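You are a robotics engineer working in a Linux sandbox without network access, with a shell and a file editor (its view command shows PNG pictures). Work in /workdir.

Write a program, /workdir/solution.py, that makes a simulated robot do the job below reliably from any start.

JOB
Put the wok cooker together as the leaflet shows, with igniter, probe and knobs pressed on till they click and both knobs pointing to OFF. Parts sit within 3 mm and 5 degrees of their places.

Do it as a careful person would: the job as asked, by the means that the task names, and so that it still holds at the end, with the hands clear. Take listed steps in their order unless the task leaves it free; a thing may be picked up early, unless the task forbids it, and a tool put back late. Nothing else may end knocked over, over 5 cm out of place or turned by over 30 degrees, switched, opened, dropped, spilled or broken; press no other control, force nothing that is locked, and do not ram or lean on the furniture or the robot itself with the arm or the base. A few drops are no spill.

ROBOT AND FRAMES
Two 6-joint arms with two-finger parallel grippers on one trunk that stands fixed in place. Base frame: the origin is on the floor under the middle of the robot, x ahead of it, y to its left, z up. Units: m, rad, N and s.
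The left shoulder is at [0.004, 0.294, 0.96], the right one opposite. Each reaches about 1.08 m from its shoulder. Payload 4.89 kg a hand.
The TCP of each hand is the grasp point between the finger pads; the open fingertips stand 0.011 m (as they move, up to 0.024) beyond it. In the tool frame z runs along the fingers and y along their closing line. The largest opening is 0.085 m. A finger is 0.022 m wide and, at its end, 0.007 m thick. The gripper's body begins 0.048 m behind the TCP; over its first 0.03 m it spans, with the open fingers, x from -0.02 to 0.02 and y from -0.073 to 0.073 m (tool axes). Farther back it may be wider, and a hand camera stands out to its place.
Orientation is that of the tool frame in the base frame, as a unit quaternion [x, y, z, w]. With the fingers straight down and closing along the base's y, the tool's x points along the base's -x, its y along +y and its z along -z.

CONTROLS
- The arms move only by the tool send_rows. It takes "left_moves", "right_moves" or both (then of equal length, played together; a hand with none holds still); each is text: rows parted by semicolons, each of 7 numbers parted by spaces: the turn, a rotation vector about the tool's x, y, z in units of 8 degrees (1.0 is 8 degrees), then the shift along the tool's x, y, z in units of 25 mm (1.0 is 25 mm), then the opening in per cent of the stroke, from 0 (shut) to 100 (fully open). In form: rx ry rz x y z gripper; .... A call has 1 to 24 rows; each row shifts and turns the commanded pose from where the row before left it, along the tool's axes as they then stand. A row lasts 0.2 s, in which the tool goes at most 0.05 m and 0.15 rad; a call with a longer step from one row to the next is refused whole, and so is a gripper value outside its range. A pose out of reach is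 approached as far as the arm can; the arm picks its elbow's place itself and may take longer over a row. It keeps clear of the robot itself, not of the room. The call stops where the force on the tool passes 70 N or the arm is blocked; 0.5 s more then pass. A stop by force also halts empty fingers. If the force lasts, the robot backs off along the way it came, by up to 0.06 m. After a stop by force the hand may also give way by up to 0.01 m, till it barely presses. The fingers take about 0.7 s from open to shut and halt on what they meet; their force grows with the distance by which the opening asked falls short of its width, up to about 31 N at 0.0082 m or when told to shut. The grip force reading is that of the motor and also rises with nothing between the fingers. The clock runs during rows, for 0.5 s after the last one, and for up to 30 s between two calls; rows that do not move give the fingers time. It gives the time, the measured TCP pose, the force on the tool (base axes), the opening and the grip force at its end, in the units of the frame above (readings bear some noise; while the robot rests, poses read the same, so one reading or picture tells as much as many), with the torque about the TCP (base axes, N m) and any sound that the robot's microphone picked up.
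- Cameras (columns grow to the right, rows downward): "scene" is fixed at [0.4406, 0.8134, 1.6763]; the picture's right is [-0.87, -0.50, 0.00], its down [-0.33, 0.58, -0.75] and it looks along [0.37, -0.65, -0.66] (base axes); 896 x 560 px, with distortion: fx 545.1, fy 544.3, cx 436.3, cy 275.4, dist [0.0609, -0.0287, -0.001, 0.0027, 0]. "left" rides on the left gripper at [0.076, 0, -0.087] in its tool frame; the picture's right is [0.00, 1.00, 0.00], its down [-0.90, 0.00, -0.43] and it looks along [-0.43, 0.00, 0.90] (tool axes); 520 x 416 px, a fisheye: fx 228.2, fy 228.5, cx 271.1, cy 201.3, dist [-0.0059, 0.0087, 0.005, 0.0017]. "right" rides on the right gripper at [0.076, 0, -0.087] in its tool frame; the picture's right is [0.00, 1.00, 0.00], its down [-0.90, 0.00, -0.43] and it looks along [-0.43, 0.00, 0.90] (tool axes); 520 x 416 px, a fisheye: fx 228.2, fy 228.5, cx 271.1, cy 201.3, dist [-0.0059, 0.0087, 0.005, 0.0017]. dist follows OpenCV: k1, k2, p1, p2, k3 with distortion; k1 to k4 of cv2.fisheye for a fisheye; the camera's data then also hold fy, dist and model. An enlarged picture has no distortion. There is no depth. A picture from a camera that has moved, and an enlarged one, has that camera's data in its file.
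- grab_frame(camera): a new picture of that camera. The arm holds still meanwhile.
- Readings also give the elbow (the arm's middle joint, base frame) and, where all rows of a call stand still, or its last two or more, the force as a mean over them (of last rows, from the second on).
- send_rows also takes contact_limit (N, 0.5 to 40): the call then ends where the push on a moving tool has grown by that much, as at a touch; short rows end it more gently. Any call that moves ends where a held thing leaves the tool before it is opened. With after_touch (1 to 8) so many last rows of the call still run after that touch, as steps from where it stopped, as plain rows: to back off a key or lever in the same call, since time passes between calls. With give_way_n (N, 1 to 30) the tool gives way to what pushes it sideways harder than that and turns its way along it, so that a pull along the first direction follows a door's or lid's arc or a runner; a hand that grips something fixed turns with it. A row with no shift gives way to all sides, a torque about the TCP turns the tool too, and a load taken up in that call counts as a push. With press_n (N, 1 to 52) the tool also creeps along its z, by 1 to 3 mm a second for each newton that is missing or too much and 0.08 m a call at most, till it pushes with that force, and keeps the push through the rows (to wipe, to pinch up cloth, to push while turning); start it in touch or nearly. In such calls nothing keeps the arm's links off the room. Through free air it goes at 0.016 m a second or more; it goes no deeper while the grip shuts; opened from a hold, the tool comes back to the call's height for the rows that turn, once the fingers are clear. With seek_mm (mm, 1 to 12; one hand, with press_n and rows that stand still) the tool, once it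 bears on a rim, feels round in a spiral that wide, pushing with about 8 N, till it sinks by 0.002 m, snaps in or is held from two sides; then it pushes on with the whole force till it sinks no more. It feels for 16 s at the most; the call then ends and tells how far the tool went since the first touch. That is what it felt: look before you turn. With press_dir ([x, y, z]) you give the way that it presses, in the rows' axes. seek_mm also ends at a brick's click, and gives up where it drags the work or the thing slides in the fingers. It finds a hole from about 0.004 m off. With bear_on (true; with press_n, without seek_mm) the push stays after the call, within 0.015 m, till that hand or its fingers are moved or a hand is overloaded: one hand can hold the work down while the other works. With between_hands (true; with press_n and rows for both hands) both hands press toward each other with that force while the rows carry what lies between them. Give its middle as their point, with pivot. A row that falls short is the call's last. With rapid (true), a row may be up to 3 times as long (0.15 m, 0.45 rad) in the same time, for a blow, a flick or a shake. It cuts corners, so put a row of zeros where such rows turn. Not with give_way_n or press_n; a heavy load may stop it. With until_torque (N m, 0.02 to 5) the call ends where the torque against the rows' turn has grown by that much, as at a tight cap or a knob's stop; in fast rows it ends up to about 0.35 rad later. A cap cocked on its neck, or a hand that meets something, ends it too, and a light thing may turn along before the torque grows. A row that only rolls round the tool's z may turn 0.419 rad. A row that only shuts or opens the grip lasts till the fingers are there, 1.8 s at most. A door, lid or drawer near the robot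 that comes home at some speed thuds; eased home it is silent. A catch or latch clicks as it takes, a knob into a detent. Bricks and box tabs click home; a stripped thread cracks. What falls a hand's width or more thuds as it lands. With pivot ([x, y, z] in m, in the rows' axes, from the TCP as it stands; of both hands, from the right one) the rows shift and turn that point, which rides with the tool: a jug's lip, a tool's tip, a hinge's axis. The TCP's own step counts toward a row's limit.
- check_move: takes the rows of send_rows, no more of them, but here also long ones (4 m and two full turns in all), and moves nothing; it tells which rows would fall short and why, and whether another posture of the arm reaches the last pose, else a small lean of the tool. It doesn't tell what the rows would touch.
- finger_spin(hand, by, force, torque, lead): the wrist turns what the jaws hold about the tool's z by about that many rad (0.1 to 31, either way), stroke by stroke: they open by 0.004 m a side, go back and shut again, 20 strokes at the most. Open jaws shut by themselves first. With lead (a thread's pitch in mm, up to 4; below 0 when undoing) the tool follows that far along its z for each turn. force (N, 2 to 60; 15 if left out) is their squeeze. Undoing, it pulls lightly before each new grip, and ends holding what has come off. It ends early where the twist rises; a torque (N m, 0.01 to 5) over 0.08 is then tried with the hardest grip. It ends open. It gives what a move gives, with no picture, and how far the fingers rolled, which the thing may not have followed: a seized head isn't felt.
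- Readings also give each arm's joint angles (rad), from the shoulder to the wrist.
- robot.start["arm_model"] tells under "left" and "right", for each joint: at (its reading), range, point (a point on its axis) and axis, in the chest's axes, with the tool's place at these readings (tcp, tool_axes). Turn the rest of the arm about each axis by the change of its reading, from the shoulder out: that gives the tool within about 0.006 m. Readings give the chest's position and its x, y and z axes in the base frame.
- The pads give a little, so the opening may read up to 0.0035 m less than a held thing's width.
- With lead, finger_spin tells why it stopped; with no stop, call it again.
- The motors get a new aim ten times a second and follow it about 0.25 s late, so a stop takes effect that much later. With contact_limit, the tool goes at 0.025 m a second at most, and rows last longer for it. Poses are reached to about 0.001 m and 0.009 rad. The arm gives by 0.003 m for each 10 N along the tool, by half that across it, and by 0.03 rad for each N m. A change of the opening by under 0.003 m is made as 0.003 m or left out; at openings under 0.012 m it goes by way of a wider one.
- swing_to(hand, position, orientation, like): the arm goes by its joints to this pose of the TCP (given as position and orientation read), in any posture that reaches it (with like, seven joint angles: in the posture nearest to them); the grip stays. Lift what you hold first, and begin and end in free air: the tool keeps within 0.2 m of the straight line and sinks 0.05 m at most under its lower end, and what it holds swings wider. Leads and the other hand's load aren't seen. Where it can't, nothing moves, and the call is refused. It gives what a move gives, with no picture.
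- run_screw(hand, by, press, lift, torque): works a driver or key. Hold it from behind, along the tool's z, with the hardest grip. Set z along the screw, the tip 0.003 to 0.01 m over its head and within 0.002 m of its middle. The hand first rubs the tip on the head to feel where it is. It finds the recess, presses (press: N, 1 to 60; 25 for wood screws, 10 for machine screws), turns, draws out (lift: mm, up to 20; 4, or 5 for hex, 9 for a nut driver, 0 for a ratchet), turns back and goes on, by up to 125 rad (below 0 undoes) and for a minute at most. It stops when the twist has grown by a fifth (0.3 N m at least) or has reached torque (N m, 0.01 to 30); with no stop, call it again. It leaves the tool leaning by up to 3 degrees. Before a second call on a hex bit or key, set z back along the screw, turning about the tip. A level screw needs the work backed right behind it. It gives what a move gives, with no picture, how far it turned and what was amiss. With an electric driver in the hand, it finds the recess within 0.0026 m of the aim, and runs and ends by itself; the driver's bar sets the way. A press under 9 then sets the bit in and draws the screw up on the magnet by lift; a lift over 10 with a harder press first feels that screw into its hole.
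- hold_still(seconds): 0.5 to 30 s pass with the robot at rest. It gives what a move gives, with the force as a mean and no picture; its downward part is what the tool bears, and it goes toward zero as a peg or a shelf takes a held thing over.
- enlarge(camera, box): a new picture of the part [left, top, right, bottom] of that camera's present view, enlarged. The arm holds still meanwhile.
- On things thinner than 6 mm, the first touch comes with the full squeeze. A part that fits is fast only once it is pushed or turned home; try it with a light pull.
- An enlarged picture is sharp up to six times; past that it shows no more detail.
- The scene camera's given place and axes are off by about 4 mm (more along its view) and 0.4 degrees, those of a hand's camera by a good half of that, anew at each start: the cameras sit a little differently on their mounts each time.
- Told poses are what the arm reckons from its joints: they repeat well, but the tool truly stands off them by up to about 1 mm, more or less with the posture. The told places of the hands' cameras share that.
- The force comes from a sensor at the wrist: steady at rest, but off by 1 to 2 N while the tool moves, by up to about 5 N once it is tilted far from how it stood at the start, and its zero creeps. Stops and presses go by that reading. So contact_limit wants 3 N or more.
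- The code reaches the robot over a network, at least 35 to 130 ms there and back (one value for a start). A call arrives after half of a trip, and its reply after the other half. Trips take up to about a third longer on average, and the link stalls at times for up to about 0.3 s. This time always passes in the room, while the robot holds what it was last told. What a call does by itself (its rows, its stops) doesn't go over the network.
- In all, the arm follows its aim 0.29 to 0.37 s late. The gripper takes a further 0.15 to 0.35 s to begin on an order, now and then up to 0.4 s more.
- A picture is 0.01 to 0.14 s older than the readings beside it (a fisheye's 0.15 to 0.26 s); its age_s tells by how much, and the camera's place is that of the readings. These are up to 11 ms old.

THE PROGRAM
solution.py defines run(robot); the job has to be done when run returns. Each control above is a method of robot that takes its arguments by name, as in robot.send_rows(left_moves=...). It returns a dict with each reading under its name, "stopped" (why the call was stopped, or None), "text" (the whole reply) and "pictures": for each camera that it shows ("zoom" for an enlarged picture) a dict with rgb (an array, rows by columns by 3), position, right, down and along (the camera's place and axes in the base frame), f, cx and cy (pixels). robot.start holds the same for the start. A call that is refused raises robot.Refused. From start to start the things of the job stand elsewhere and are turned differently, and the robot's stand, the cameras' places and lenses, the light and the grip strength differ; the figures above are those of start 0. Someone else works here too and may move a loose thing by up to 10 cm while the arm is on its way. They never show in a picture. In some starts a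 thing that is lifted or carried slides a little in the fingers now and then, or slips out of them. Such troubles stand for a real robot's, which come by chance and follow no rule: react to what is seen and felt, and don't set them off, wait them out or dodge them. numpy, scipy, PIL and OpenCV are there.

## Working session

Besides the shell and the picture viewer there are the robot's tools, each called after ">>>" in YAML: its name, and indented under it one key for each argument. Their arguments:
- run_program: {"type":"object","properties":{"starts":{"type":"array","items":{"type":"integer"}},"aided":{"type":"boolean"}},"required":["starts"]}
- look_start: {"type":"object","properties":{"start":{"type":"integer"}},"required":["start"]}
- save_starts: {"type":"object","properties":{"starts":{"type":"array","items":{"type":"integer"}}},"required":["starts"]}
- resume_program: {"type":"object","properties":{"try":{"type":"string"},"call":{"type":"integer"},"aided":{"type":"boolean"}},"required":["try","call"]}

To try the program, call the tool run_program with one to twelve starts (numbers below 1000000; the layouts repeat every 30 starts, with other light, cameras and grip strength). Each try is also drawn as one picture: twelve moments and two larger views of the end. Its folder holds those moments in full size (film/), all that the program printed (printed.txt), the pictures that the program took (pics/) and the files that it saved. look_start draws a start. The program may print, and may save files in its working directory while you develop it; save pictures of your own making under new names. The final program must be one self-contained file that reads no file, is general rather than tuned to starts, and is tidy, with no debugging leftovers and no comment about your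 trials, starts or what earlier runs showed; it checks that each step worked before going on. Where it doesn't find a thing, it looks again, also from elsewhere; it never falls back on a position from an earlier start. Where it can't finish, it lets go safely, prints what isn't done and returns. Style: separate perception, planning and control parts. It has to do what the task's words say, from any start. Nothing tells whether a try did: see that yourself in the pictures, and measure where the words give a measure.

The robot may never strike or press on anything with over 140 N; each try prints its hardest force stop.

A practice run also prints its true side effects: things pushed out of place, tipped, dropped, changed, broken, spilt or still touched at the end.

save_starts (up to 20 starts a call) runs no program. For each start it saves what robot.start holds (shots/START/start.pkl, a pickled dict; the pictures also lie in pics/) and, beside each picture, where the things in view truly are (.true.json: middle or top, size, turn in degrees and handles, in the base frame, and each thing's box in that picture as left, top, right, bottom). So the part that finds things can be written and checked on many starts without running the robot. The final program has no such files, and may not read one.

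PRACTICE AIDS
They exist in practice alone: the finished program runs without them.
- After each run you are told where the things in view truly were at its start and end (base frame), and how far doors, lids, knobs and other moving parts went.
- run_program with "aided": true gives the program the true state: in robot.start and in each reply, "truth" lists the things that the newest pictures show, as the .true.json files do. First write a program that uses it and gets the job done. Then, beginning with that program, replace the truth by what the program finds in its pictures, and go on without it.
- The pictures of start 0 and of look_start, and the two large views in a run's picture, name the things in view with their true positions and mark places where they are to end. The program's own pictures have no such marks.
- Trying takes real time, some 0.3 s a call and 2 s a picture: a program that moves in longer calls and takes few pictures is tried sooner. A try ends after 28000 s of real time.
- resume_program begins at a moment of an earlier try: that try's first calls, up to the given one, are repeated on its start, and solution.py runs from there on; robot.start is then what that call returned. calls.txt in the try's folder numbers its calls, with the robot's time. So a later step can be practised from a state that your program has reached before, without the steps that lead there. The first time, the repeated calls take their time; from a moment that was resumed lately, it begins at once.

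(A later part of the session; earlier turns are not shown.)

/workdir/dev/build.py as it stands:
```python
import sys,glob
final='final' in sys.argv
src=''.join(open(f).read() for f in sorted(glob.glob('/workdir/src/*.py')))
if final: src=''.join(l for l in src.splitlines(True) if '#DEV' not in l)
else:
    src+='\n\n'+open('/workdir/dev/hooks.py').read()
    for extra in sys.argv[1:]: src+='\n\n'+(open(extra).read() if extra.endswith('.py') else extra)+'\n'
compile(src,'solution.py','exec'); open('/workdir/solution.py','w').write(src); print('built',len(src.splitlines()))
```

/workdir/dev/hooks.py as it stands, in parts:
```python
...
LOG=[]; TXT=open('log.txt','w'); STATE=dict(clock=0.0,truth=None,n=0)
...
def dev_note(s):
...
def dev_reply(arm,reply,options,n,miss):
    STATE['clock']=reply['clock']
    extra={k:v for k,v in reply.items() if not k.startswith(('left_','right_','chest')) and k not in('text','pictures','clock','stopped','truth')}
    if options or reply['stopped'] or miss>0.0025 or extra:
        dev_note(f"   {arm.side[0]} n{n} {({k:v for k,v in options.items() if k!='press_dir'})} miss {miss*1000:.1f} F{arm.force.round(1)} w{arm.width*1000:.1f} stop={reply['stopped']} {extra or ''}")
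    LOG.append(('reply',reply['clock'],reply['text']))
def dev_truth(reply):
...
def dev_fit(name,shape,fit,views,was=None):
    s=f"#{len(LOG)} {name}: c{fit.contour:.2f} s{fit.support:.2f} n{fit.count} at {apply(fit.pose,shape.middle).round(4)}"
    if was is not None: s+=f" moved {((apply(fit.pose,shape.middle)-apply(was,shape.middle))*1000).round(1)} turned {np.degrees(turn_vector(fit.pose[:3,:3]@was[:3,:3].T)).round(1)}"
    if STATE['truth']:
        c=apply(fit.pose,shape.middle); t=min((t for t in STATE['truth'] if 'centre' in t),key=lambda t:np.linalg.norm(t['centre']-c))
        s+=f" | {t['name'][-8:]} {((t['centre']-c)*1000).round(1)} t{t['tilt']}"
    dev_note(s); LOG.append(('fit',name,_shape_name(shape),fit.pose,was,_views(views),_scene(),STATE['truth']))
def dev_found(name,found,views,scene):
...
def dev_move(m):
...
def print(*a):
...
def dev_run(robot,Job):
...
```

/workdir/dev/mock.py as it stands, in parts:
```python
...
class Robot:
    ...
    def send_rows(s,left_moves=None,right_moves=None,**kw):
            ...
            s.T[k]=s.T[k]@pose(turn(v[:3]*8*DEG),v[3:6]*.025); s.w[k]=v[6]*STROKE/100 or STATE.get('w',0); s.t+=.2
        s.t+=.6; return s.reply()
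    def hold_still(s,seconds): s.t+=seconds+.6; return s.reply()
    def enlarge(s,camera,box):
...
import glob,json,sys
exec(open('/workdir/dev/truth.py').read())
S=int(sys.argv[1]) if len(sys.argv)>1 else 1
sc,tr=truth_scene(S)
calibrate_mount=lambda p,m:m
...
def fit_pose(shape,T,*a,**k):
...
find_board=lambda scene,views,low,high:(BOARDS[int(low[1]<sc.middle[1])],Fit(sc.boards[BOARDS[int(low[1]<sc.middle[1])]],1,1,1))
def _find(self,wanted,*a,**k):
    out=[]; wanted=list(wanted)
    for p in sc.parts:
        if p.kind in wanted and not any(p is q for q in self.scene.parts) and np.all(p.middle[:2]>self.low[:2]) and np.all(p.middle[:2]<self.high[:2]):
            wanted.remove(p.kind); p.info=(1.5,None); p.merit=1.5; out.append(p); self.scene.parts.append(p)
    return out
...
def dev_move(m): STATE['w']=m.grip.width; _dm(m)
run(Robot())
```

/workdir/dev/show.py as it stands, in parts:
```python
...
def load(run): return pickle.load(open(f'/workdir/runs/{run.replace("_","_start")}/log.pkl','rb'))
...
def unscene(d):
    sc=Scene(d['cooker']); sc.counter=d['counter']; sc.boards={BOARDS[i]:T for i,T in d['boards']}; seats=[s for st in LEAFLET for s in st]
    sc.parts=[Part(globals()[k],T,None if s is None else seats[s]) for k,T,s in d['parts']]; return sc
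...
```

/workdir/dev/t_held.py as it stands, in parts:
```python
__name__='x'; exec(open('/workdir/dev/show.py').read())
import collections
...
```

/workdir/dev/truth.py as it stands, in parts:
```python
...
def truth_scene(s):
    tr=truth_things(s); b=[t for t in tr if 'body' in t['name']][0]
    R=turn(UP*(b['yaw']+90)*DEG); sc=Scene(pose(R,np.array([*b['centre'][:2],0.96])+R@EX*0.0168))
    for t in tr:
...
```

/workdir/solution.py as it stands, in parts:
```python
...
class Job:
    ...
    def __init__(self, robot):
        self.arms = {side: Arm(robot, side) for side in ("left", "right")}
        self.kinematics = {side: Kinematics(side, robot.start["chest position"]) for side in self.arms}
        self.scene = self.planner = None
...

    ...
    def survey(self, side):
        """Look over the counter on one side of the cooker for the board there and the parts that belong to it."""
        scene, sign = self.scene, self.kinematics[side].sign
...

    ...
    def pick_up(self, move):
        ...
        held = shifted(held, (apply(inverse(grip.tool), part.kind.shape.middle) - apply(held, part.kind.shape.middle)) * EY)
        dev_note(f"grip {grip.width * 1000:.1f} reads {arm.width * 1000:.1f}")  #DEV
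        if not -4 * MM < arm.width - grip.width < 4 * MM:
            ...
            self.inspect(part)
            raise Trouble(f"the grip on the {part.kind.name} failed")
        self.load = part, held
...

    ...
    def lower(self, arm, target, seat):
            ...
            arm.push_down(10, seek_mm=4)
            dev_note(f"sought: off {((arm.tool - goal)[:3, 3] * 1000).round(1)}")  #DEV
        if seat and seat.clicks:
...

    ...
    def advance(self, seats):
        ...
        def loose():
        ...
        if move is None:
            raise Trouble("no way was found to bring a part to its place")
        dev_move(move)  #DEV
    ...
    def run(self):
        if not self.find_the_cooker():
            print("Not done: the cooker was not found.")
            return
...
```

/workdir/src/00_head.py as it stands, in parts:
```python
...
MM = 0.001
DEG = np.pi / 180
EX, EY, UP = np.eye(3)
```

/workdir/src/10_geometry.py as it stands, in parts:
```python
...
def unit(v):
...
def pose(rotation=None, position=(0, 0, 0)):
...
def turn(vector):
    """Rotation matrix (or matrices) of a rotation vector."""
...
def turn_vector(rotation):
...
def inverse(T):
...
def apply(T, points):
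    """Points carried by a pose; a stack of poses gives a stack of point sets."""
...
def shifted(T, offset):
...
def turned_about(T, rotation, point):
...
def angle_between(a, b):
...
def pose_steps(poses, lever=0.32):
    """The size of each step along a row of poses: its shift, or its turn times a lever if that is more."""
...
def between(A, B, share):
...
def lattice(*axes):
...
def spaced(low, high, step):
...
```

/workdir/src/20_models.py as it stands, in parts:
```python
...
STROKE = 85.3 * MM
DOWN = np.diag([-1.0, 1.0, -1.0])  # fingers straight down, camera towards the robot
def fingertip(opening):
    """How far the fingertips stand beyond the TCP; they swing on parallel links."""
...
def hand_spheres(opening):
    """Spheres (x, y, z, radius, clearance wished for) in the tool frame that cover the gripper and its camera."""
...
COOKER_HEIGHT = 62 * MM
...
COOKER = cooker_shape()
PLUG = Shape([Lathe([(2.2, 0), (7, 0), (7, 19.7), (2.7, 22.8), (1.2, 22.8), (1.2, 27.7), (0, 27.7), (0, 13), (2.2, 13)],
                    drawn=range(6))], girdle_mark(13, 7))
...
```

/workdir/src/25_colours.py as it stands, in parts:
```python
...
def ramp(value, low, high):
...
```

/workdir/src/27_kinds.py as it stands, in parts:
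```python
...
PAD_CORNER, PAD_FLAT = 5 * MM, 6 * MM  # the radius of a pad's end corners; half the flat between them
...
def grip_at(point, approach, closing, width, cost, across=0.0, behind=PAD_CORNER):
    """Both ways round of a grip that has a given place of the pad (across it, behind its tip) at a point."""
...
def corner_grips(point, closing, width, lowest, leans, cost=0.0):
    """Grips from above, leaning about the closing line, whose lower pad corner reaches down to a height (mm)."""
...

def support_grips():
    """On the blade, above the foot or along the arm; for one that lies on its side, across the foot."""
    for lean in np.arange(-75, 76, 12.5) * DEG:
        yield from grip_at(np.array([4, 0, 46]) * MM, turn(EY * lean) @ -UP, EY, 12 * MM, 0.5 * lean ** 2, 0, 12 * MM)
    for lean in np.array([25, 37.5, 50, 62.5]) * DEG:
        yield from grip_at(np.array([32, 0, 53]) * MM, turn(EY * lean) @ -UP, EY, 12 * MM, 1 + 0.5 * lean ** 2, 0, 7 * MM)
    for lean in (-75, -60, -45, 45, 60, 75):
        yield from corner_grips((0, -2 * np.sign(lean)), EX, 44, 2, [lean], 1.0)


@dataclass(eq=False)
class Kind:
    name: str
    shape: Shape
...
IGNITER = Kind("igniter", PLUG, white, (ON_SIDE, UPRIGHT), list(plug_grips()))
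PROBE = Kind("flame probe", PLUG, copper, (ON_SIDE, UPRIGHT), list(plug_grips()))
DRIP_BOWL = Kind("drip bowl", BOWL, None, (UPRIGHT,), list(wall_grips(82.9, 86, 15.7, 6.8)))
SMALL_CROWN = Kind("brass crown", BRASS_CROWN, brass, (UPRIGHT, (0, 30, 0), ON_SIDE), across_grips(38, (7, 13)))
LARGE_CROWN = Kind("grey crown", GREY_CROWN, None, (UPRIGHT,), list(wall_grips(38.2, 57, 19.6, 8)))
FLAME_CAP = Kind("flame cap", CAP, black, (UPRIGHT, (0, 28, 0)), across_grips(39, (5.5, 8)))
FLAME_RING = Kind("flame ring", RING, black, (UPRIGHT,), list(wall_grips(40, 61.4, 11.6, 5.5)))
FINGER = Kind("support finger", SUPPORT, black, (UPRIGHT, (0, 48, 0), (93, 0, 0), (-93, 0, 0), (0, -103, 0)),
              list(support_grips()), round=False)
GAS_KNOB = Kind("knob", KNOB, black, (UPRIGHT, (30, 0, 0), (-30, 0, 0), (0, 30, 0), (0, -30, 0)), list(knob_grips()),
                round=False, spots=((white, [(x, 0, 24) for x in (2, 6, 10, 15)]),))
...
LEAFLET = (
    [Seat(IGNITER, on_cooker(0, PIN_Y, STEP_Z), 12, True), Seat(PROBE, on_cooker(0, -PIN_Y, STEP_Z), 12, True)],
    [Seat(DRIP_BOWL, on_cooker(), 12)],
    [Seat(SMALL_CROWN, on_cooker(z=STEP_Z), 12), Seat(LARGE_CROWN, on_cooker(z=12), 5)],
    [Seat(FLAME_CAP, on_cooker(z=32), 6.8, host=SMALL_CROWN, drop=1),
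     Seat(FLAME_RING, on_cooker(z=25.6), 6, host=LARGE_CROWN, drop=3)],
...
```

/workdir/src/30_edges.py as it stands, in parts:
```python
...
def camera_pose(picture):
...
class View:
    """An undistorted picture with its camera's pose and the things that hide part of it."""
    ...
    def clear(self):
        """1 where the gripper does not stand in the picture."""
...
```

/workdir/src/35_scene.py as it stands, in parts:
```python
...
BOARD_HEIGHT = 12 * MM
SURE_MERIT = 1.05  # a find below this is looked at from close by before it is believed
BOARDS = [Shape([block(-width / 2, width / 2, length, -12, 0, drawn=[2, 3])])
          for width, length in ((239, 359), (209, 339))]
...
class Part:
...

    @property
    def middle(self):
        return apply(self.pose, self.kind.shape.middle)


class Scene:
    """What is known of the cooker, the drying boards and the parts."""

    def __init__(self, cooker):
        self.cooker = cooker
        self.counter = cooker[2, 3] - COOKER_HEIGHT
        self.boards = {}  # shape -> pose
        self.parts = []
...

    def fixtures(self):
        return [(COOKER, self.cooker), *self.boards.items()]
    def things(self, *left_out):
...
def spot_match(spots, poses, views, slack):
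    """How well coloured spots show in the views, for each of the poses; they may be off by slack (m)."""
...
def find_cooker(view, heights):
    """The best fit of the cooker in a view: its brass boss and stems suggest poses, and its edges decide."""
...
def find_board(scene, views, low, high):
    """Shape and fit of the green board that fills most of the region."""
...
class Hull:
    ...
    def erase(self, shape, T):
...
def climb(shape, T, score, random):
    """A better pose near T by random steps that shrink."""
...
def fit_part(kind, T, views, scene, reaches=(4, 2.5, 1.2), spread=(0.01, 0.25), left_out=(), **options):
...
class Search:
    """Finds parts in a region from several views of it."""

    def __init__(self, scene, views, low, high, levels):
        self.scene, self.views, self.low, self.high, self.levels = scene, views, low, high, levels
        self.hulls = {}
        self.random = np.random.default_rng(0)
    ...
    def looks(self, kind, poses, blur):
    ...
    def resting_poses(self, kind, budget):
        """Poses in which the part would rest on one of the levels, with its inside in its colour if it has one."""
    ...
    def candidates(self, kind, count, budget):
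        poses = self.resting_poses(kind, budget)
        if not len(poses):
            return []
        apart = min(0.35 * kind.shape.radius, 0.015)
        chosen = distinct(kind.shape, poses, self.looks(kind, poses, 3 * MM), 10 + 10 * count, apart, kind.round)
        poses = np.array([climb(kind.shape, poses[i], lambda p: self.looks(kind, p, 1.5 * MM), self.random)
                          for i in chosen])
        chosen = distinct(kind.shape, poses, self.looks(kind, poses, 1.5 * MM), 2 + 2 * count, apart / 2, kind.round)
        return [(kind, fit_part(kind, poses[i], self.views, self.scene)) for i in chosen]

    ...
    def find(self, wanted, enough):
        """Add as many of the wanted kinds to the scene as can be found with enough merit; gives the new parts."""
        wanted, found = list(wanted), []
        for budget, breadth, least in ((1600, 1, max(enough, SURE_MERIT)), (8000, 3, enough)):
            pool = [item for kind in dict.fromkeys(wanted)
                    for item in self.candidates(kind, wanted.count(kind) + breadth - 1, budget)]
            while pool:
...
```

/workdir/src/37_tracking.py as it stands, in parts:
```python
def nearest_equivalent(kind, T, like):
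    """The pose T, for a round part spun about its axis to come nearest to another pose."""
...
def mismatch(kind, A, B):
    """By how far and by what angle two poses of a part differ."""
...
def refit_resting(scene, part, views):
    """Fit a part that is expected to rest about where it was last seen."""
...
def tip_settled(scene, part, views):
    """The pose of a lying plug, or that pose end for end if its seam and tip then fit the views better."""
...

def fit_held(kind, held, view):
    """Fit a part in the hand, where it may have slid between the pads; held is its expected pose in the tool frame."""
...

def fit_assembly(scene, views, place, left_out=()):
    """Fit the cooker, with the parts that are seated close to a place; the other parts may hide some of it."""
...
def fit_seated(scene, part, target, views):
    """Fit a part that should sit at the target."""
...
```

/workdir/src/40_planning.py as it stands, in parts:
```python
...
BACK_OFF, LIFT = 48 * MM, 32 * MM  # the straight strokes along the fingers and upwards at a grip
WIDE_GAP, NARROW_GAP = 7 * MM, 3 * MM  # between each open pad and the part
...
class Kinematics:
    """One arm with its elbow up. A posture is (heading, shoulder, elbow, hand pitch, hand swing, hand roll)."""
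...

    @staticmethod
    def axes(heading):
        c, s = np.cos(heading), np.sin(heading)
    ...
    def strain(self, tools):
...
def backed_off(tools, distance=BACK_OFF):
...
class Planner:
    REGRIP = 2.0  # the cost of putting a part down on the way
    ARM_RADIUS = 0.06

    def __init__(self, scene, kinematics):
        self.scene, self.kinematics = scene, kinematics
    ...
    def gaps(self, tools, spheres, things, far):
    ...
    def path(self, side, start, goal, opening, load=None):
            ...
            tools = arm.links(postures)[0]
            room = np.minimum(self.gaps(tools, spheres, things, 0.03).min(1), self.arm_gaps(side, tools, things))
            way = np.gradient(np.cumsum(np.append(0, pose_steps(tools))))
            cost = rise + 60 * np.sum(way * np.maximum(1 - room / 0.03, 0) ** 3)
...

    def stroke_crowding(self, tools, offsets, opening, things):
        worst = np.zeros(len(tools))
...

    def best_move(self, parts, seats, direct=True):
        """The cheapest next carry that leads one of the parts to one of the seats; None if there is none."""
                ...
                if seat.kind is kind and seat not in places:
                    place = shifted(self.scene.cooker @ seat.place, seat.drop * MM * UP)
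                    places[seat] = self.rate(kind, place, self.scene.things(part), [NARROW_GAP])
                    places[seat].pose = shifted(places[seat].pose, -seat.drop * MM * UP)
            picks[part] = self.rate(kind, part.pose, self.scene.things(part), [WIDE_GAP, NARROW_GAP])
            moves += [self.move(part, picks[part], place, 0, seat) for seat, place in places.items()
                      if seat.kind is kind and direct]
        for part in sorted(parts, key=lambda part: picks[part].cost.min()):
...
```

```bash
cd /workdir; python3 - <<'E'
p='/workdir/src/27_kinds.py'; s=open(p).read()
a=s.index('def support_grips'); b=s.index('@dataclass(eq=False)\nclass Kind')
s=s[:a]+'''def support_grips():
    """On the blade, above the foot or along the arm; for one that lies on its side, across the foot."""
    for (x, z, behind), leans, cost in (((4, 46, 12), np.arange(-75, 76, 12.5), 0), ((32, 53, 7), (25, 37.5, 50, 62.5), 1)):
        for lean in np.array(leans) * DEG:
            for grip in grip_at(np.array([x, 0, z]) * MM, turn(EY * lean) @ -UP, EY, 12 * MM, cost + 0.5 * lean ** 2,
                                behind=behind * MM):
                grip.cost += 0.7 * (grip.tool[0, 0] > 0)  # from that side the arm hides the foot from the camera
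                yield grip
    for lean in (-75, -60, -45, 45, 60, 75):
        yield from corner_grips((0, -2 * np.sign(lean)), EX, 44, 2, [lean], 1.0)


'''+s[b:]
open(p,'w').write(s)

p='/workdir/src/40_planning.py'; s=open(p).read()
s=s.replace('''            room = np.minimum(self.gaps(tools, spheres, things, 0.03).min(1), self.arm_gaps(side, tools, things))
''','''            lowest = (apply(tools, spheres[:, :3])[..., 2] - spheres[:, 3]).min(1)
            room = np.minimum.reduce([self.gaps(tools, spheres, things, 0.03).min(1), self.arm_gaps(side, tools, things),
                                      np.maximum(lowest - self.scene.counter - self.LITTER, 0.008)])
''')
s=s.replace('''    ARM_RADIUS = 0.06
''','''    ARM_RADIUS = 0.06
    LITTER = 0.06  # how high things may stand on the counter unknown to the scene
''')
s=s.replace('''                    place = shifted(self.scene.cooker @ seat.place, seat.drop * MM * UP)
                    places[seat] = self.rate(kind, place, self.scene.things(part), [NARROW_GAP])
                    places[seat].pose = shifted(places[seat].pose, -seat.drop * MM * UP)
''','''                    places[seat] = self.rate_seat(part, seat)
''')
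s=s.replace('''    def stroke_crowding(self''','''    def rate_seat(self, part, seat):
        place = shifted(self.scene.cooker @ seat.place, seat.drop * MM * UP)
        rating = self.rate(part.kind, place, self.scene.things(part), [NARROW_GAP])
        rating.pose = shifted(rating.pose, -seat.drop * MM * UP)
        if seat.clicks:  # a hand that leans far presses badly
            rating.cost += [3 * ramp(angle_between(grip.tool[:3, 2], -UP), 46 * DEG, 66 * DEG) for grip in part.kind.grips]
        return rating

    def stroke_crowding(self''')
s=s.replace('''    @staticmethod
    def holds(''','''    def sighting(self, side, goal, load, aside):
        """A tool pose above goal, and some way aside of it if there is room, so that the load leaves its place in view."""
        (part, held), things = load, self.scene.things(load[0])
        tools = np.array([shifted(goal, height * UP + shift * unit(goal[:3, 1] * [1, 1, 0]))
                          for height in (LIFT, LIFT + 0.02) for shift in (aside, -aside, 0)])
        skin = apply(held, part.kind.shape.skin(6 * MM))
        spheres = np.vstack([hand_spheres(round(0.02, 4))[:, :4], np.column_stack([skin, np.zeros(len(skin))])])
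        cost = self.kinematics[side].strain(tools) - 100 * np.minimum(self.gaps(tools, spheres, things, 0.012).min(1), 0.012)
        return tools[np.argmin(cost + [0, 0, 0.6, 0.2, 0.2, 0.8])]

    @staticmethod
    def holds(''')
s=s.replace("hand_spheres(round(0.02, 4))[:, :4]","hand_spheres(round(width, 4))[:, :4]").replace("def sighting(self, side, goal, load, aside):","def sighting(self, side, goal, width, load, aside):")
s=s.replace("def best_move(self, parts, seats, direct=True):","def best_move(self, parts, seats):").replace('''                      if seat.kind is kind and direct]''','''                      if seat.kind is kind]''')
open(p,'w').write(s)

p='/workdir/src/35_scene.py'; s=open(p).read()
s=s.replace('''    def fixtures(self):''','''    def loose(self):
        return [part for part in self.parts if not part.seat]

    def missing(self):
        """The kinds of the parts that the leaflet names and the scene lacks."""
        kinds = [seat.kind for step in LEAFLET for seat in step]
        for part in self.parts:
            kinds.remove(part.kind)
        return kinds

    def levels(self, low, high):
        """The heights at which a part may rest in a region."""
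        levels = [self.counter, self.counter + BOARD_HEIGHT]
        inner = lattice(*(spaced(a + 0.03, b - 0.03, 0.01) for a, b in zip(low[:2], high[:2])), [self.counter + 0.03])
        local = apply(inverse(self.cooker), inner.reshape(-1, 3))
        over = COOKER.solids[0].distance(local) < 0
        if over.any():
            on_burner = np.linalg.norm(local[:, :2], axis=1).min() < 0.06
            levels = levels * (not over.all()) + [self.cooker[2, 3] + z * MM for z in (0, 7, 17, 32)[:2 + 2 * on_burner]]
        return levels

    def fixtures(self):''')
s=s.replace('''    def __init__(self, scene, views, low, high, levels):
        self.scene, self.views, self.low, self.high, self.levels = scene, views, low, high, levels
''','''    def __init__(self, scene, views, low, high, levels, hints=(), decoys=()):
        """hints are parts as they were last known; decoys are (kind, place) of look-alikes."""
        self.scene, self.views, self.low, self.high, self.levels = scene, views, low, high, levels
        self.hints, self.decoys = hints, decoys
''')
s=s.replace('''        poses = self.resting_poses(kind, budget)
        if not len(poses):
            return []
''','''        poses = self.resting_poses(kind, budget)
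        for place in (place for other, place in self.decoys if other is kind):
            poses = poses[np.linalg.norm(apply(poses, kind.shape.middle[None])[:, 0] - place, axis=1) > 0.025]
        hinted = [part.pose for part in self.hints if part.kind is kind]
        if not len(poses):
            return [(kind, fit_part(kind, T, self.views, self.scene)) for T in hinted]
''')
s=s.replace('''        poses = np.array([climb(kind.shape, poses[i], lambda p: self.looks(kind, p, 1.5 * MM), self.random)
                          for i in chosen])
''','''        poses = np.array([climb(kind.shape, T, lambda p: self.looks(kind, p, 1.5 * MM), self.random)
                          for T in [*poses[chosen], *3 * hinted]])
''')
s=s.replace('''        return [(kind, fit_part(kind, poses[i], self.views, self.scene)) for i in chosen]''','''        return [(kind, fit_part(kind, T, self.views, self.scene)) for T in [*poses[chosen], *hinted]]''')
open(p,'w').write(s)
E
cat > src/50_control.py <<'E'
# ======================================================================================
# Control: one arm with its gripper and camera, and the pair of them
# ======================================================================================

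class Trouble(Exception):
    """Something did not go as planned; another attempt may put it right."""


class Arm:
    LONGEST_ROW, MOST_ROWS = 45 * MM, 24
    GIVE = 0.15 * MM  # per newton across the tool; twice that along it

    def __init__(self, robot, side):
        self.robot, self.side = robot, side
        self.opening = STROKE  # as last ordered
        self.clicked = False   # whether a part was heard to click home, and not to come off again
        self.note(robot.start)
        self.aim = self.tool   # where the rows sent so far have left the commanded pose
        self.fisheye = robot.start["pictures"][side]
        self.told_mount = inverse(self.tool) @ camera_pose(self.fisheye)
        self.mount = None

    def note(self, reply):
        rotation = Rotation.from_quat(reply[f"{self.side}_orientation"]).as_matrix()
        self.tool = pose(rotation, reply[f"{self.side}_position"])
        self.width = reply[f"{self.side}_opening"]
        self.force = np.array(reply[f"{self.side}_force"])  #DEV
        heard = str(reply.get("heard", ""))
        home, off = max(heard.rfind("snap"), heard.rfind("click")), heard.rfind("pop")
        if home != off:
            self.clicked = home > off

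    def call(self, control, **arguments):
        try:
            return control(**arguments)
        except self.robot.Refused as refusal:
            raise Trouble(f"the robot refused a call: {refusal}") from refusal

    def send(self, poses, **options):
        """Take the tool through the poses, a row each; gives why the robot stopped, or None."""
        for first in range(0, len(poses), self.MOST_ROWS):
            rows, aim = [], self.aim
            for T in poses[first:first + self.MOST_ROWS]:
                step, aim = inverse(aim) @ T, T
                row = (*turn_vector(step[:3, :3]) / (8 * DEG), *step[:3, 3] / (25 * MM), 100 * self.opening / STROKE)
                rows.append(" ".join(f"{value:.4f}" for value in row))
            reply = self.call(self.robot.send_rows, **{f"{self.side}_moves": "; ".join(rows)}, **options)
            self.note(reply)
            miss = pose_steps(np.array([aim, self.tool]), 0.15)[0]
            dev_reply(self, reply, options, len(rows), miss)  #DEV
            self.aim = between(aim, self.tool, 1 if reply["stopped"] or miss > 2.5 * MM else 0.4)
            if reply["stopped"]:
                return reply["stopped"]
            if miss > 20 * MM:
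                return "it fell short"
        return None

    def line(self, goal, step, start=None):
        start = self.aim if start is None else start
        count = int(pose_steps(np.array([start, goal]))[0] / step) + 1
        return [between(start, goal, (k + 1) / count) for k in range(count)]

    def follow(self, path):
        """Move through free air along closely spaced poses, gently at both ends."""
        way = np.append(0, np.cumsum(pose_steps(path) + 1e-9))
        for count in itertools.count(1):
            rows = np.arange(1, count + 1)
            steps = np.minimum(np.minimum(rows * 0.018, rows[::-1] * 0.012), self.LONGEST_ROW)
            if steps.sum() >= way[-1]:
                break
        places = np.interp(np.cumsum(steps) * way[-1] / steps.sum(), way, np.arange(len(path)))
        poses = [between(path[int(p)], path[min(int(p) + 1, len(path) - 1)], p % 1) for p in places]
        stopped = self.send(poses + poses[-1:])
        if stopped:
            raise Trouble(f"the {self.side} arm stopped on its way: {stopped}")

    def glide(self, goal):
        self.follow(np.array([self.aim] + self.line(goal, 0.01)))

    def feel(self, goal, slow, force=4):
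        """Move straight towards goal, slowly over the last stretch, till it takes the force; gives whether it did."""
        length = np.linalg.norm(goal[:3, 3] - self.aim[:3, 3])
        near = between(goal, self.aim, min(slow / max(length, 1e-6), 1))
        return self.send(self.line(near, 5 * MM) + self.line(goal, 1.5 * MM, near), contact_limit=force) is not None

    def press(self, force, depth):
        """Push straight down by depth and on till it takes the force; the arm's own give is allowed for."""
        along = self.aim[:3, 2]
        give = -force * self.GIVE * (UP + along[2] * along)
        self.send(self.line(shifted(self.aim, 1.3 * give - depth * UP), 1.5 * MM), contact_limit=force)

    def seek(self):
        """Feel round for the way in while bearing down on a rim."""
        self.send([self.aim] * 5, press_n=10, seek_mm=4, press_dir=(-self.aim[2, :3]).round(4).tolist())

    def set_opening(self, opening):
        self.opening = float(np.clip(opening, 0, STROKE))
        self.send([self.aim])

    def enlarged(self, box):
        box = np.clip(box, 0, np.tile(self.fisheye["rgb"].shape[1::-1], 2)).round().astype(int).tolist()
        reply = self.call(self.robot.enlarge, camera=self.side, box=box)
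        dev_truth(reply)  #DEV
        return reply["pictures"]["zoom"]

    def calibrate(self):
        """Find the camera's true place on the hand from its open fingers; gives whether it is known."""
        if self.mount is None:
            self.mount = calibrate_mount(self.enlarged([150, 190, 392, 330]), self.told_mount)
        return self.mount is not None

    def look(self, point, radius):
        """An enlarged view of what lies within radius of a point."""
        sight = apply(inverse(self.tool @ self.told_mount), point)
        distance, f = np.linalg.norm(sight), self.fisheye["f"]
        centre = (self.fisheye["cx"], self.fisheye["cy"]) + f * angle_between(sight, UP) * unit(sight[:2])
        half = max(f * np.arctan(radius / distance), 44)
        picture = self.enlarged(np.concatenate([centre - half, centre + half]))
        self.tool = camera_pose(picture) @ inverse(self.told_mount)
        mount = self.told_mount if self.mount is None else self.mount
        return View(picture, self.tool @ mount, (self.tool, self.width), distance)


class Rig:
    """Both arms at the counter. One at a time is out over it; the other waits at its side."""

    def __init__(self, arms, planner):
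        self.arms, self.planner = arms, planner
        self.active = None
        self.load = None  # (part, its pose in the tool frame) while the active hand holds one

    def travel(self, arm, goal):
        if self.active not in (None, arm):
            self.park(self.active)
        self.active = arm
        arm.follow(self.planner.path(arm.side, arm.aim, goal, max(arm.opening, arm.width), self.load))

    def park(self, arm):
        sign = self.planner.kinematics[arm.side].sign
        self.travel(arm, pose(DOWN, [0.42, 0.48 * sign, self.planner.scene.counter + 0.33]))
        self.active = None

    def nearest_arm(self, point):
        return min(self.arms.values(), key=lambda arm: np.linalg.norm(point - self.planner.kinematics[arm.side].base)
                   - 0.15 * (arm is self.active))

    def views_of(self, point, radius, distance, sights):
        """Views of a place by the empty hand, one for each (azimuth, elevation) that it can take up."""
        arm, views = self.nearest_arm(point), []
        for azimuth, elevation in sights:
            tool = self.planner.viewpoint(arm.side, arm.aim, point, azimuth, elevation, distance)
            if tool is not None:
                arm.opening = STROKE
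                self.travel(arm, tool)
                if arm.calibrate():
                    views.append(arm.look(point, radius))
        return views
E
cat > src/60_job.py <<'E'
# ======================================================================================
# The job: looking for things, handling them, and going through the leaflet
# ======================================================================================

class Lookout:
    """Keeps the scene up to date by looking at it."""

    SURVEY_SIGHTS = ((0, 90), (-70, 58), (0, 52), (70, 58))  # azimuth and elevation in degrees
    CLOSE_SIGHTS = ((-55, 62), (0, 88), (55, 62))
    CHECK_SIGHTS = ((-50, 56), (50, 56))
    BOARD_LOADS = ([DRIP_BOWL, LARGE_CROWN, SMALL_CROWN, PROBE, IGNITER],
                   [FLAME_RING, FLAME_CAP] + 4 * [FINGER] + 2 * [GAS_KNOB])

    def __init__(self, rig, scene):
        self.rig, self.scene = rig, scene
        self.traces = []  # places where parts went missing

    def side_middle(self, sign):
        return self.scene.middle + [-0.08, 0.33 * sign, -0.045]

    def settle_cooker(self, first_view):
        scene = self.scene
        views = [first_view] + self.rig.views_of(scene.middle, 0.19, 0.3, [(-10, 65)])
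        fit = fit_pose(COOKER, scene.cooker, views, np.array([6, 3, 2, 1]) * MM, (0.02, (0.002, 0.002, 0.1)), density=200)
        dev_fit("cooker", COOKER, fit, views)  #DEV
        scene.cooker = fit.pose

    def survey(self, sign):
        """Look over the counter on one side of the cooker for the board there and the parts that belong to it."""
        scene = self.scene
        corners = scene.middle + np.array([(-0.28, 0.1 * sign, 0), (0.2, 0.62 * sign, 0)])
        low, high = corners.min(0), corners.max(0)
        views = self.rig.views_of(self.side_middle(sign), 0.24, 0.4, [(sign * a, e) for a, e in self.SURVEY_SIGHTS])
        board = find_board(scene, views, low, high) if len(views) > 1 else None
        if board:
            scene.boards[board[0]] = board[1].pose
            missing = scene.missing()
            wanted = [kind for kind in dict.fromkeys(self.BOARD_LOADS[BOARDS.index(board[0])])
                      for _ in range(missing.count(kind))]
            search = Search(scene, views, low, high, (scene.counter, scene.counter + BOARD_HEIGHT))
            dev_found("left" if sign > 0 else "right", search.find(wanted, SUSPECT_MERIT), views, scene)  #DEV
            self.confirm(search, wanted, scene.loose())

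    def confirm(self, search, wanted, found):
        """Take a close look at doubtful finds, and search the same views again in place of those that prove false."""
        for _ in range(3):
            doubtful = [part for part in found if part.merit < SURE_MERIT and not part.inspected]
            for part in doubtful:
                if part in self.scene.parts and not self.inspect(part):
                    search.decoys.append((part.kind, part.middle))
            wanted = [kind for kind in self.scene.missing() if kind in wanted]
            if not doubtful or not wanted:
                break
            found = search.find(wanted, SUSPECT_MERIT)

    def inspect(self, part):
        """Find a part anew from close by; gives whether one of its kind is there. If not, it is dropped from the scene."""
        scene, middle, radius = self.scene, part.middle, part.kind.shape.radius + 0.035
        views = self.rig.views_of(middle, radius, 0.2, self.CLOSE_SIGHTS)
        if len(views) < 2:
            part.inspected = True
            return True
        scene.parts.remove(part)
        low, high = middle - radius, middle + radius
        found = Search(scene, views, low, high, scene.levels(low, high), [part]).find([part.kind], CLOSE_MERIT)
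        for new in found:
            new.inspected = True
            if new.kind.shape is PLUG and new.pose[2, 2] < 0.8:
                new.pose = tip_settled(scene, new, views)
        dev_found("inspect", found, views, scene)  #DEV
        if not found:
            self.traces.append(middle)
        return bool(found)

    def lose(self, part, place):
        self.scene.parts.remove(part)
        self.traces.append(place)

    def comb(self, centre, radius, sights):
        """Search a region for all missing parts; known ones that are not where they were are missing too."""
        scene = self.scene
        views = self.rig.views_of(centre, radius, 0.16 + radius, sights)
        if len(views) < 2:
            return
        for part in scene.loose():
            if np.abs(part.middle - centre)[:2].max() < 0.8 * radius and refit_resting(scene, part, views).contour < 0.2:
                scene.parts.remove(part)
        low, high, wanted = centre - 1.1 * radius, centre + 1.1 * radius, scene.missing()
        search = Search(scene, views, low, high, scene.levels(low, high))
        found = search.find(wanted, SUSPECT_MERIT)
        dev_found("comb", found, views, scene)  #DEV
        self.confirm(search, wanted, found)

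    def hunt(self):
        """Look for missing parts, first where they went missing, then all over the counter and the cooker."""
        scene = self.scene
        traces, self.traces = self.traces, []
        regions = [(place * [1, 1, 0] + min(place[2], scene.cooker[2, 3]) * UP, 0.14) for place in traces[::-1][:2]]
        wide = [(self.side_middle(sign), 0.26) for sign in (1, -1)] + [(scene.middle + [-0.06, 0, 0], 0.23)]
        near = [(self.side_middle(sign) + [x, y, 0], 0.14) for sign in (1, -1) for x in (-0.1, 0.1) for y in (-0.12, 0.12)]
        lead = regions[0][0] if regions else self.side_middle(1 if set(scene.missing()) & set(self.BOARD_LOADS[0]) else -1)
        for group in (wide, near):
            regions += sorted(group, key=lambda region: np.linalg.norm(region[0] - lead))
        for centre, radius in regions:
            if scene.missing():
                self.comb(centre, radius, ((-45, 60), (0, 88), (45, 60)) + ((0, 48),) * (radius > 0.2))
        self.traces = []

    def check(self, parts):
        """Look from two sides whether seated parts sit right; gives those that do not."""
        scene = self.scene
        centre = np.mean([part.middle for part in parts], axis=0)
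        radius = max(np.linalg.norm(part.middle - centre) + part.kind.shape.radius for part in parts) + 0.025
        views = self.rig.views_of(centre, radius, 0.15 + 0.7 * radius, self.CHECK_SIGHTS)
        if not views:
            return []
        assembly = fit_assembly(scene, views, centre, parts)
        dev_fit("cooker check", COOKER, assembly, views, scene.cooker)  #DEV
        wrong = []
        for part in parts:
            target = nearest_equivalent(part.kind, assembly.pose @ part.seat.place, part.pose)
            fit = fit_seated(scene, part, target, views)
            dev_fit("check " + part.kind.name, part.kind.shape, fit, views, target)  #DEV
            distance, angle = mismatch(part.kind, fit.pose, target)
            marked = not part.kind.spots or spot_match(part.kind.spots, fit.pose[None], views, 1.5 * MM)[0] > 0.3
            if fit.contour < 0.25 or distance > 2.6 * MM or angle > 4.3 * DEG or not marked:
                wrong.append(part)
        return wrong


class Handler:
    """Carries one part at a time."""

    def __init__(self, rig, scene, lookout):
        self.rig, self.scene, self.lookout, self.planner = rig, scene, lookout, rig.planner

    def carry(self, move):
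        """Make a planned move; after any trouble the hand is empty and the scene is brought up to date."""
        arm = self.rig.arms[move.side]
        try:
            self.pick_up(arm, move)
            self.put_down(arm, move, move.target, move.seat)
        except Trouble:
            self.planner.setbacks.append((move.part.kind, arm.side, move.source @ move.grip.tool))
            if self.rig.load:
                self.give_back(arm, move)
            raise

    def pick_up(self, arm, move):
        part, grip = move.part, move.grip
        part.pose = move.source
        before = backed_off(part.pose @ grip.tool)
        roomy = np.isfinite(self.planner.crowding(before[None], STROKE, self.scene.things())[0])
        arm.opening = STROKE if roomy else grip.width + 2 * move.gap
        self.rig.travel(arm, before)
        view = arm.look(part.middle, part.kind.shape.radius + 0.015)
        fit = refit_resting(self.scene, part, [view])
        dev_fit("pick " + part.kind.name, part.kind.shape, fit, [view], part.pose)  #DEV
        distance, angle = mismatch(part.kind, fit.pose, part.pose)
        if fit.contour < 0.3 or distance > 5 * MM or angle > 12 * DEG:
            self.lookout.inspect(part)
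            raise Trouble(f"the {part.kind.name} is not as it was seen")
        part.pose = nearest_equivalent(part.kind, fit.pose, part.pose)
        tool = part.pose @ grip.tool
        arm.opening = grip.width + 2 * move.gap
        arm.glide(backed_off(tool, 0.035))
        if arm.feel(tool, 6 * MM) and np.linalg.norm(arm.tool[:3, 3] - tool[:3, 3]) > 3 * MM:
            self.withdraw(arm, part, f"the fingers met something at the {part.kind.name}")
        held = inverse(arm.tool) @ part.pose
        arm.set_opening(0)
        dev_note(f"grip {grip.width * 1000:.1f} reads {arm.width * 1000:.1f}")  #DEV
        if not self.holds(arm, grip):
            arm.set_opening(max(arm.width, grip.width) + 2 * move.gap)
            self.withdraw(arm, part, f"the grip on the {part.kind.name} failed")
        self.rig.load = part, centred_between_pads(part.kind, held, grip)
        arm.glide(shifted(arm.aim, LIFT * UP))

    @staticmethod
    def holds(arm, grip):
        return arm.width > 1 * MM and abs(arm.width - grip.width) < 4 * MM

    def withdraw(self, arm, part, why):
        arm.glide(backed_off(arm.aim))
        self.lookout.inspect(part)
        raise Trouble(why)

    def line_up(self, arm, move, target, seat):
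        """Sight the held part and its place, and bring it above that; gives the part's pose at the place."""
        part, held = self.rig.load
        kind = part.kind
        aside = 0.028 if seat and kind.shape.radius < 0.055 else 0
        self.rig.travel(arm, self.planner.sighting(arm.side, target @ inverse(held), arm.width, self.rig.load, aside))
        if not self.holds(arm, move.grip):
            raise Trouble(f"the {kind.name} has left the hand")
        middles = apply(np.array([arm.tool @ held, target]), kind.shape.middle[None])[:, 0]
        view = arm.look(middles.mean(0), max(kind.shape.radius + 0.03, 0.065))
        fit = fit_held(kind, held, view)
        dev_fit("held " + kind.name, kind.shape, fit, [view], arm.tool @ held)  #DEV
        part.pose = nearest_equivalent(kind, fit.pose, arm.tool @ held)
        held = inverse(arm.tool) @ part.pose
        self.rig.load = part, held
        if seat:
            assembly = fit_assembly(self.scene, [view], target[:3, 3])
            dev_fit("assembly", COOKER, assembly, [view], self.scene.cooker)  #DEV
            target = nearest_equivalent(kind, assembly.pose @ seat.place, target)
        above = shifted(target @ inverse(held), ((seat.entry if seat else 0) + 12) * MM * UP)
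        level = shifted(above, (arm.aim[2, 3] - above[2, 3]) * UP)
        arm.follow(np.array([arm.aim] + arm.line(level, 0.005) + arm.line(above, 0.005, level)))
        return target

    def insert(self, arm, target, seat):
        """Lower the held part into its seat, and press it if it has to click; gives whether it went home."""
        goal, entry = target @ inverse(self.rig.load[1]), seat.entry * MM

        def left():
            dev_note(f"off {((arm.tool - goal)[:3, 3] * 1000).round(1)}")  #DEV
            return arm.tool[2, 3] - goal[2, 3] - seat.drop * MM

        arm.clicked = False
        arm.feel(shifted(goal, -5 * MM * UP), entry + 8 * MM, 9)
        if left() > (entry / 2 if seat.clicks else 2.5 * MM):
            arm.seek()
        if not seat.clicks:
            return left() < max(entry / 2, 2.5 * MM)
        for force in (26, 36):
            if not arm.clicked and left() < entry / 2 + 1 * MM:
                arm.press(force, 4 * MM)
        return arm.clicked

    def put_down(self, arm, move, target, seat):
        part = move.part
        for _ in range(2):
            target = self.line_up(arm, move, target, seat)
            if not seat:
                arm.feel(shifted(target @ inverse(self.rig.load[1]), -6 * MM * UP), 12 * MM)
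            if not seat or self.insert(arm, target, seat):
                break
            if not self.holds(arm, move.grip):
                raise Trouble(f"the {part.kind.name} has left the hand")
            arm.glide(shifted(arm.aim, (seat.entry + 12) * MM * UP))
        else:
            self.planner.setbacks.append((part.kind, arm.side, target @ move.grip.tool))
            raise Trouble(f"the {part.kind.name} did not go into its place")
        self.let_go(arm, target, seat)
        if seat and seat.clicks and not arm.clicked:
            part.seat = None

    def let_go(self, arm, T, seat):
        """Open the hand on the held part, which then stands at pose T, and draw back."""
        part = self.rig.load[0]
        arm.set_opening(arm.width + 2 * NARROW_GAP + 1 * MM)
        part.pose, part.seat, part.inspected, self.rig.load = T, seat, False, None
        arm.glide(backed_off(arm.aim))

    def give_back(self, arm, move):
        """Put the held part back where it came from, or else down where it is; if it has fallen, note where."""
        try:
            if self.holds(arm, move.grip):
                self.put_down(arm, move, move.source, None)
        except Trouble:
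            if self.rig.load and self.holds(arm, move.grip):
                arm.feel(shifted(arm.aim, (self.scene.counter - arm.aim[2, 3]) * UP), 0)
                self.let_go(arm, arm.tool @ self.rig.load[1], None)
        if self.rig.load:
            self.rig.load = None
            self.lookout.lose(move.part, arm.tool[:3, 3])
            arm.glide(shifted(arm.aim, LIFT * UP))


class Job:
    OVERVIEWS = ((0.62, 0.2, -10), (0.62, -0.1, -10), (0.55, 0.35, 10))  # x, y and heading (degrees) of the left hand

    def __init__(self, robot):
        self.arms = {side: Arm(robot, side) for side in ("left", "right")}
        self.kinematics = {side: Kinematics(side, robot.start["chest position"]) for side in self.arms}
        self.scene = self.rig = self.lookout = self.handler = None

    def take_stock(self):
        """Find the cooker and the parts; gives whether the cooker is there."""
        arm = self.arms["left"]
        for x, y, heading in self.OVERVIEWS:
            arm.glide(pose(turn(UP * heading * DEG) @ turn(-EY * 15 * DEG) @ DOWN, [x, y, 1.27]))
            arm.calibrate()
            view = arm.look(apply(arm.tool, np.array([-0.03, 0, 0.3])), 0.3)
            fit = find_cooker(view, (0.94, 0.96, 0.98))
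            if fit and fit.support > 0.42:
                break
        else:
            return False
        self.scene = Scene(fit.pose)
        self.rig = Rig(self.arms, Planner(self.scene, self.kinematics))
        self.lookout = Lookout(self.rig, self.scene)
        self.handler = Handler(self.rig, self.scene, self.lookout)
        self.rig.park(self.arms["right"])
        self.rig.active = arm
        self.lookout.settle_cooker(view)
        for sign in (-1, 1):
            self.lookout.survey(sign)
        return True

    def seated(self, step):
        return [part for part in self.scene.parts if part.seat in step]

    def open_seats(self, step):
        return [seat for seat in step if not any(part.seat is seat for part in self.scene.parts)]

    def advance(self, seats):
        """Make one carry towards filling the seats; of seats alike, the farthest comes first."""
        def at_hand():
            return [part for part in self.scene.loose() if any(part.kind is seat.kind for seat in seats)]

        for part in at_hand():
            if not part.inspected and (part.kind.shape is PLUG or part.pose[2, 2] < 0.99):
                self.lookout.inspect(part)
        if self.scene.missing():
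            self.lookout.hunt()
            if not at_hand():
                raise Trouble("a part was not found")
            if not all(part.inspected or part.kind.shape is not PLUG for part in at_hand()):
                return
        seats = sorted(seats, key=lambda seat: -(self.scene.cooker @ seat.place)[0, 3])
        planner = self.rig.planner
        move = seats[0].kind is FINGER and planner.best_move(at_hand(), seats[:1]) or planner.best_move(at_hand(), seats)
        if move is None:
            for part in at_hand():
                self.lookout.inspect(part)
            raise Trouble("no way was found to bring a part to its place")
        dev_move(move)  #DEV
        self.handler.carry(move)

    def complete(self, step):
        """Work at a step of the leaflet till it is seen to be done; gives whether it was."""
        for _ in range(4 * len(step) + 6):
            try:
                if self.open_seats(step):
                    self.advance(self.open_seats(step))
                    continue
                wrong = self.lookout.check(self.seated(step))
                if not wrong:
                    return True
                for part in wrong:
                    print(f"The {part.kind.name} does not sit right.")
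                    part.seat = None
                    self.lookout.inspect(part)
            except Trouble as trouble:
                print(f"Trouble: {trouble}.")
        return False

    def run(self):
        if not self.take_stock():
            print("Not done: the cooker was not found.")
            return
        done = all(self.complete(step) for step in LEAFLET + (LEAFLET[-2],))
        if self.rig.active:
            self.rig.park(self.rig.active)
        undone = [seat.kind.name for step in LEAFLET for seat in self.open_seats(step)]
        print("The cooker is assembled." if done else f"Not done: {', '.join(undone) or 'the last check'}.")


def run(robot):
    dev_run(robot, Job)  #DEV
    return  #DEV
    Job(robot).run()
E
python3 - <<'E'
p='/workdir/src/35_scene.py'; s=open(p).read()
s=s.replace("SURE_MERIT = 1.05  # a find below this is looked at from close by before it is believed\n","SUSPECT_MERIT, SURE_MERIT = 0.7, 1.03  # a find between these has to reach CLOSE_MERIT in views from close by\nCLOSE_MERIT = 0.85\n")
s=s.replace('''        self.cooker = cooker
        self.counter = cooker[2, 3] - COOKER_HEIGHT
''','''        self.cooker = cooker
''')
s=s.replace('''    @property
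    def middle(self):
        return apply(self.cooker, COOKER.middle''','''    @property
    def counter(self):
        return self.cooker[2, 3] - COOKER_HEIGHT

    @property
    def middle(self):
        return apply(self.cooker, COOKER.middle''')
s=s.replace('''levels, hints=(), decoys=()):
        """hints are parts as they were last known; decoys are (kind, place) of look-alikes."""''','''levels, hints=()):''')
s=s.replace('''        self.hints, self.decoys = hints, decoys
''','''        self.hints = hints  # parts as they were last known
        self.decoys = []    # (kind, place) of look-alikes
''')
s=s.replace('''        wanted, found = list(wanted), []
''','''        wanted, found = list(wanted), []
        for hull, part in itertools.product(self.hulls.values(), self.scene.parts):
            hull.erase(part.kind.shape, part.pose)
''')
open(p,'w').write(s)
p='/workdir/src/37_tracking.py'; s=open(p).read()
s=s.replace('''def fit_held(''','''def centred_between_pads(kind, held, grip):
    """The part's pose in the tool frame once the pads have shut on it and have squared it up."""
    ideal = inverse(grip.tool)
    pads = np.array([0, 0, fingertip(grip.width) - PAD_CORNER])
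    swing = turn_vector(held[:3, :3] @ ideal[:3, :3].T) * EY
    slide = (apply(held @ grip.tool, pads) - pads) * [1, 0, 1]
    return shifted(turned_about(ideal, turn(swing), pads), slide)


def fit_held(''').replace("def centred_between_pads(kind, held, grip)","def centred_between_pads(held, grip)")
open(p,'w').write(s)
p='/workdir/src/60_job.py'; s=open(p).read()
s=s.replace("centred_between_pads(part.kind, held, grip)","centred_between_pads(held, grip)"); open(p,'w').write(s)
p='/workdir/dev/show.py'; s=open(p).read()
s=s.replace("sc=Scene(d['cooker']); sc.counter=d['counter'];","sc=Scene(shifted(d['cooker'],UP*(d['counter']+COOKER_HEIGHT-d['cooker'][2,3])));"); open(p,'w').write(s)
p='/workdir/dev/truth.py'; s=open(p).read(); s=s.replace("0.96])+R","0.962])+R"); open(p,'w').write(s)
p='/workdir/dev/hooks.py'; s=open(p).read()
s=s.replace("""    extra={k:v for k,v in reply.items() if not k.startswith(('left_','right_','chest')) and k not in('text','pictures','clock','stopped','truth')}
    if options or reply['stopped'] or miss>0.0025 or extra:
        dev_note(f"   {arm.side[0]} n{n} {({k:v for k,v in options.items() if k!='press_dir'})} miss {miss*1000:.1f} F{arm.force.round(1)} w{arm.width*1000:.1f} stop={reply['stopped']} {extra or ''}")""",
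"""    extra={k:v for k,v in reply.items() if not k.startswith(('left_','right_','chest','stopped')) and 'joints allow' not in k and 'first touch' not in k and k not in('text','pictures','clock','truth')}
    stop=reply['stopped'] or ''
    if 'changed by as much' in stop: stop='touch'
    if 'it sank and bears' in stop: stop='sank'
    if options.get('contact_limit',4)>4 or 'seek_mm' in options or stop or miss>0.003 or extra:
        dev_note(f"   {arm.side[0]} n{n} {'seek' if 'seek_mm' in options else options.get('contact_limit','')} miss {miss*1000:.1f} F{arm.force.round(0)} w{arm.width*1000:.1f} {stop} {extra or ''}")""")
s=s.replace("""t=min((t for t in STATE['truth'] if 'centre' in t),key=lambda t:np.linalg.norm(t['centre']-c))
        s+=f" | {t['name'][-8:]} {((t['centre']-c)*1000).round(1)} t{t['tilt']}\"""","""key='body' if shape is COOKER else name.split()[-1]
        if shape is COOKER: c=apply(fit.pose,np.array([-0.0168,0,-0.017]))
        t=min((t for t in STATE['truth'] if 'centre' in t and key in t['name']),key=lambda t:np.linalg.norm(t['centre']-c),default=None)
        if t: s+=f" | {((t['centre']-c)*1000).round(1)} t{t['tilt']}\"""")
s=s.replace("""s=f"#{len(LOG)} {name}: c{fit.contour:.2f} s{fit.support:.2f} n{fit.count} at {apply(fit.pose,shape.middle).round(4)}\"""","""s=f"#{len(LOG)} {name}: c{fit.contour:.2f} s{fit.support:.2f} n{fit.count}\"""")
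s=s.replace(" moved {"," mv{").replace(" turned {"," tn{")
open(p,'w').write(s)
p='/workdir/dev/mock.py'; s=open(p).read()
s=s.replace("p.info=(1.5,None); ","").replace("s.t+=.6; return s.reply()\n    def hold","s.t+=.6; r=s.reply(); r['heard']='snap' if kw.get('contact_limit',0)>20 else ''; return r\n    def hold")
s=s.replace("def _find(self,wanted,*a,**k):\n","def _find(self,wanted,*a,**k):\n    if self.hints: self.scene.parts.append(self.hints[0]); return [self.hints[0]]\n")
s=s.replace("run(Robot())","spot_match=lambda *a:[1]\nrun(Robot())")
open(p,'w').write(s)
E
python3 dev/build.py && python3 dev/mock.py 1 2>&1 | tail -20; grep -E "==|!!" /tmp/log.txt | cut -c1-150
```

```text
built 2221
The cooker is assembled.
clock 425 real 4 cpu 4
[48] == igniter left cost 0.9 tilt 45/45 gap 7 grip 15
[75] == flame probe right cost 1.1 tilt 45/45 gap 7 grip 14
[113] == drip bowl left cost 0.2 tilt 12/12 gap 7 grip 5
[149] == grey crown left cost 0.0 tilt 0/0 gap 7 grip 0
[167] == brass crown left cost 0.1 tilt 14/12 gap 7 grip 2
[193] == flame ring left cost 0.0 tilt 0/0 gap 7 grip 1
[211] == flame cap right cost 0.4 tilt 12/12 gap 7 grip 3
[242] == support finger left cost 0.5 tilt 13/12 gap 7 grip 14
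[269] == support finger left cost 0.7 tilt 12/12 gap 7 grip 14
[294] == support finger left cost 0.4 tilt 25/25 gap 7 grip 8
[317] == support finger right cost 0.1 tilt 0/0 gap 7 grip 12
[358] == knob right cost 0.4 tilt 0/0 gap 7 grip 0
[379] == knob right cost 0.6 tilt 30/0 gap 7 grip 0
[425] !! The cooker is assembled.
```

```bash
cd /workdir; python3 - <<'E'
p='/workdir/src/60_job.py'; s=open(p).read()
s=s.replace('''        held = inverse(arm.tool) @ part.pose
        arm.set_opening(0)
''','''        arm.set_opening(0)
''').replace("centred_between_pads(held, grip)","centred_between_pads(inverse(arm.tool) @ part.pose, grip)")
s=s.replace('''            self.lookout.survey(sign)
        return True''','''            self.lookout.survey(sign)
        self.lookout.traces.clear()
        return True''')
open(p,'w').write(s)
E
python3 dev/build.py && python3 dev/mock.py 3 2>&1 | tail -2
```

```text
built 2221

clock 38 real 0 cpu 1
```

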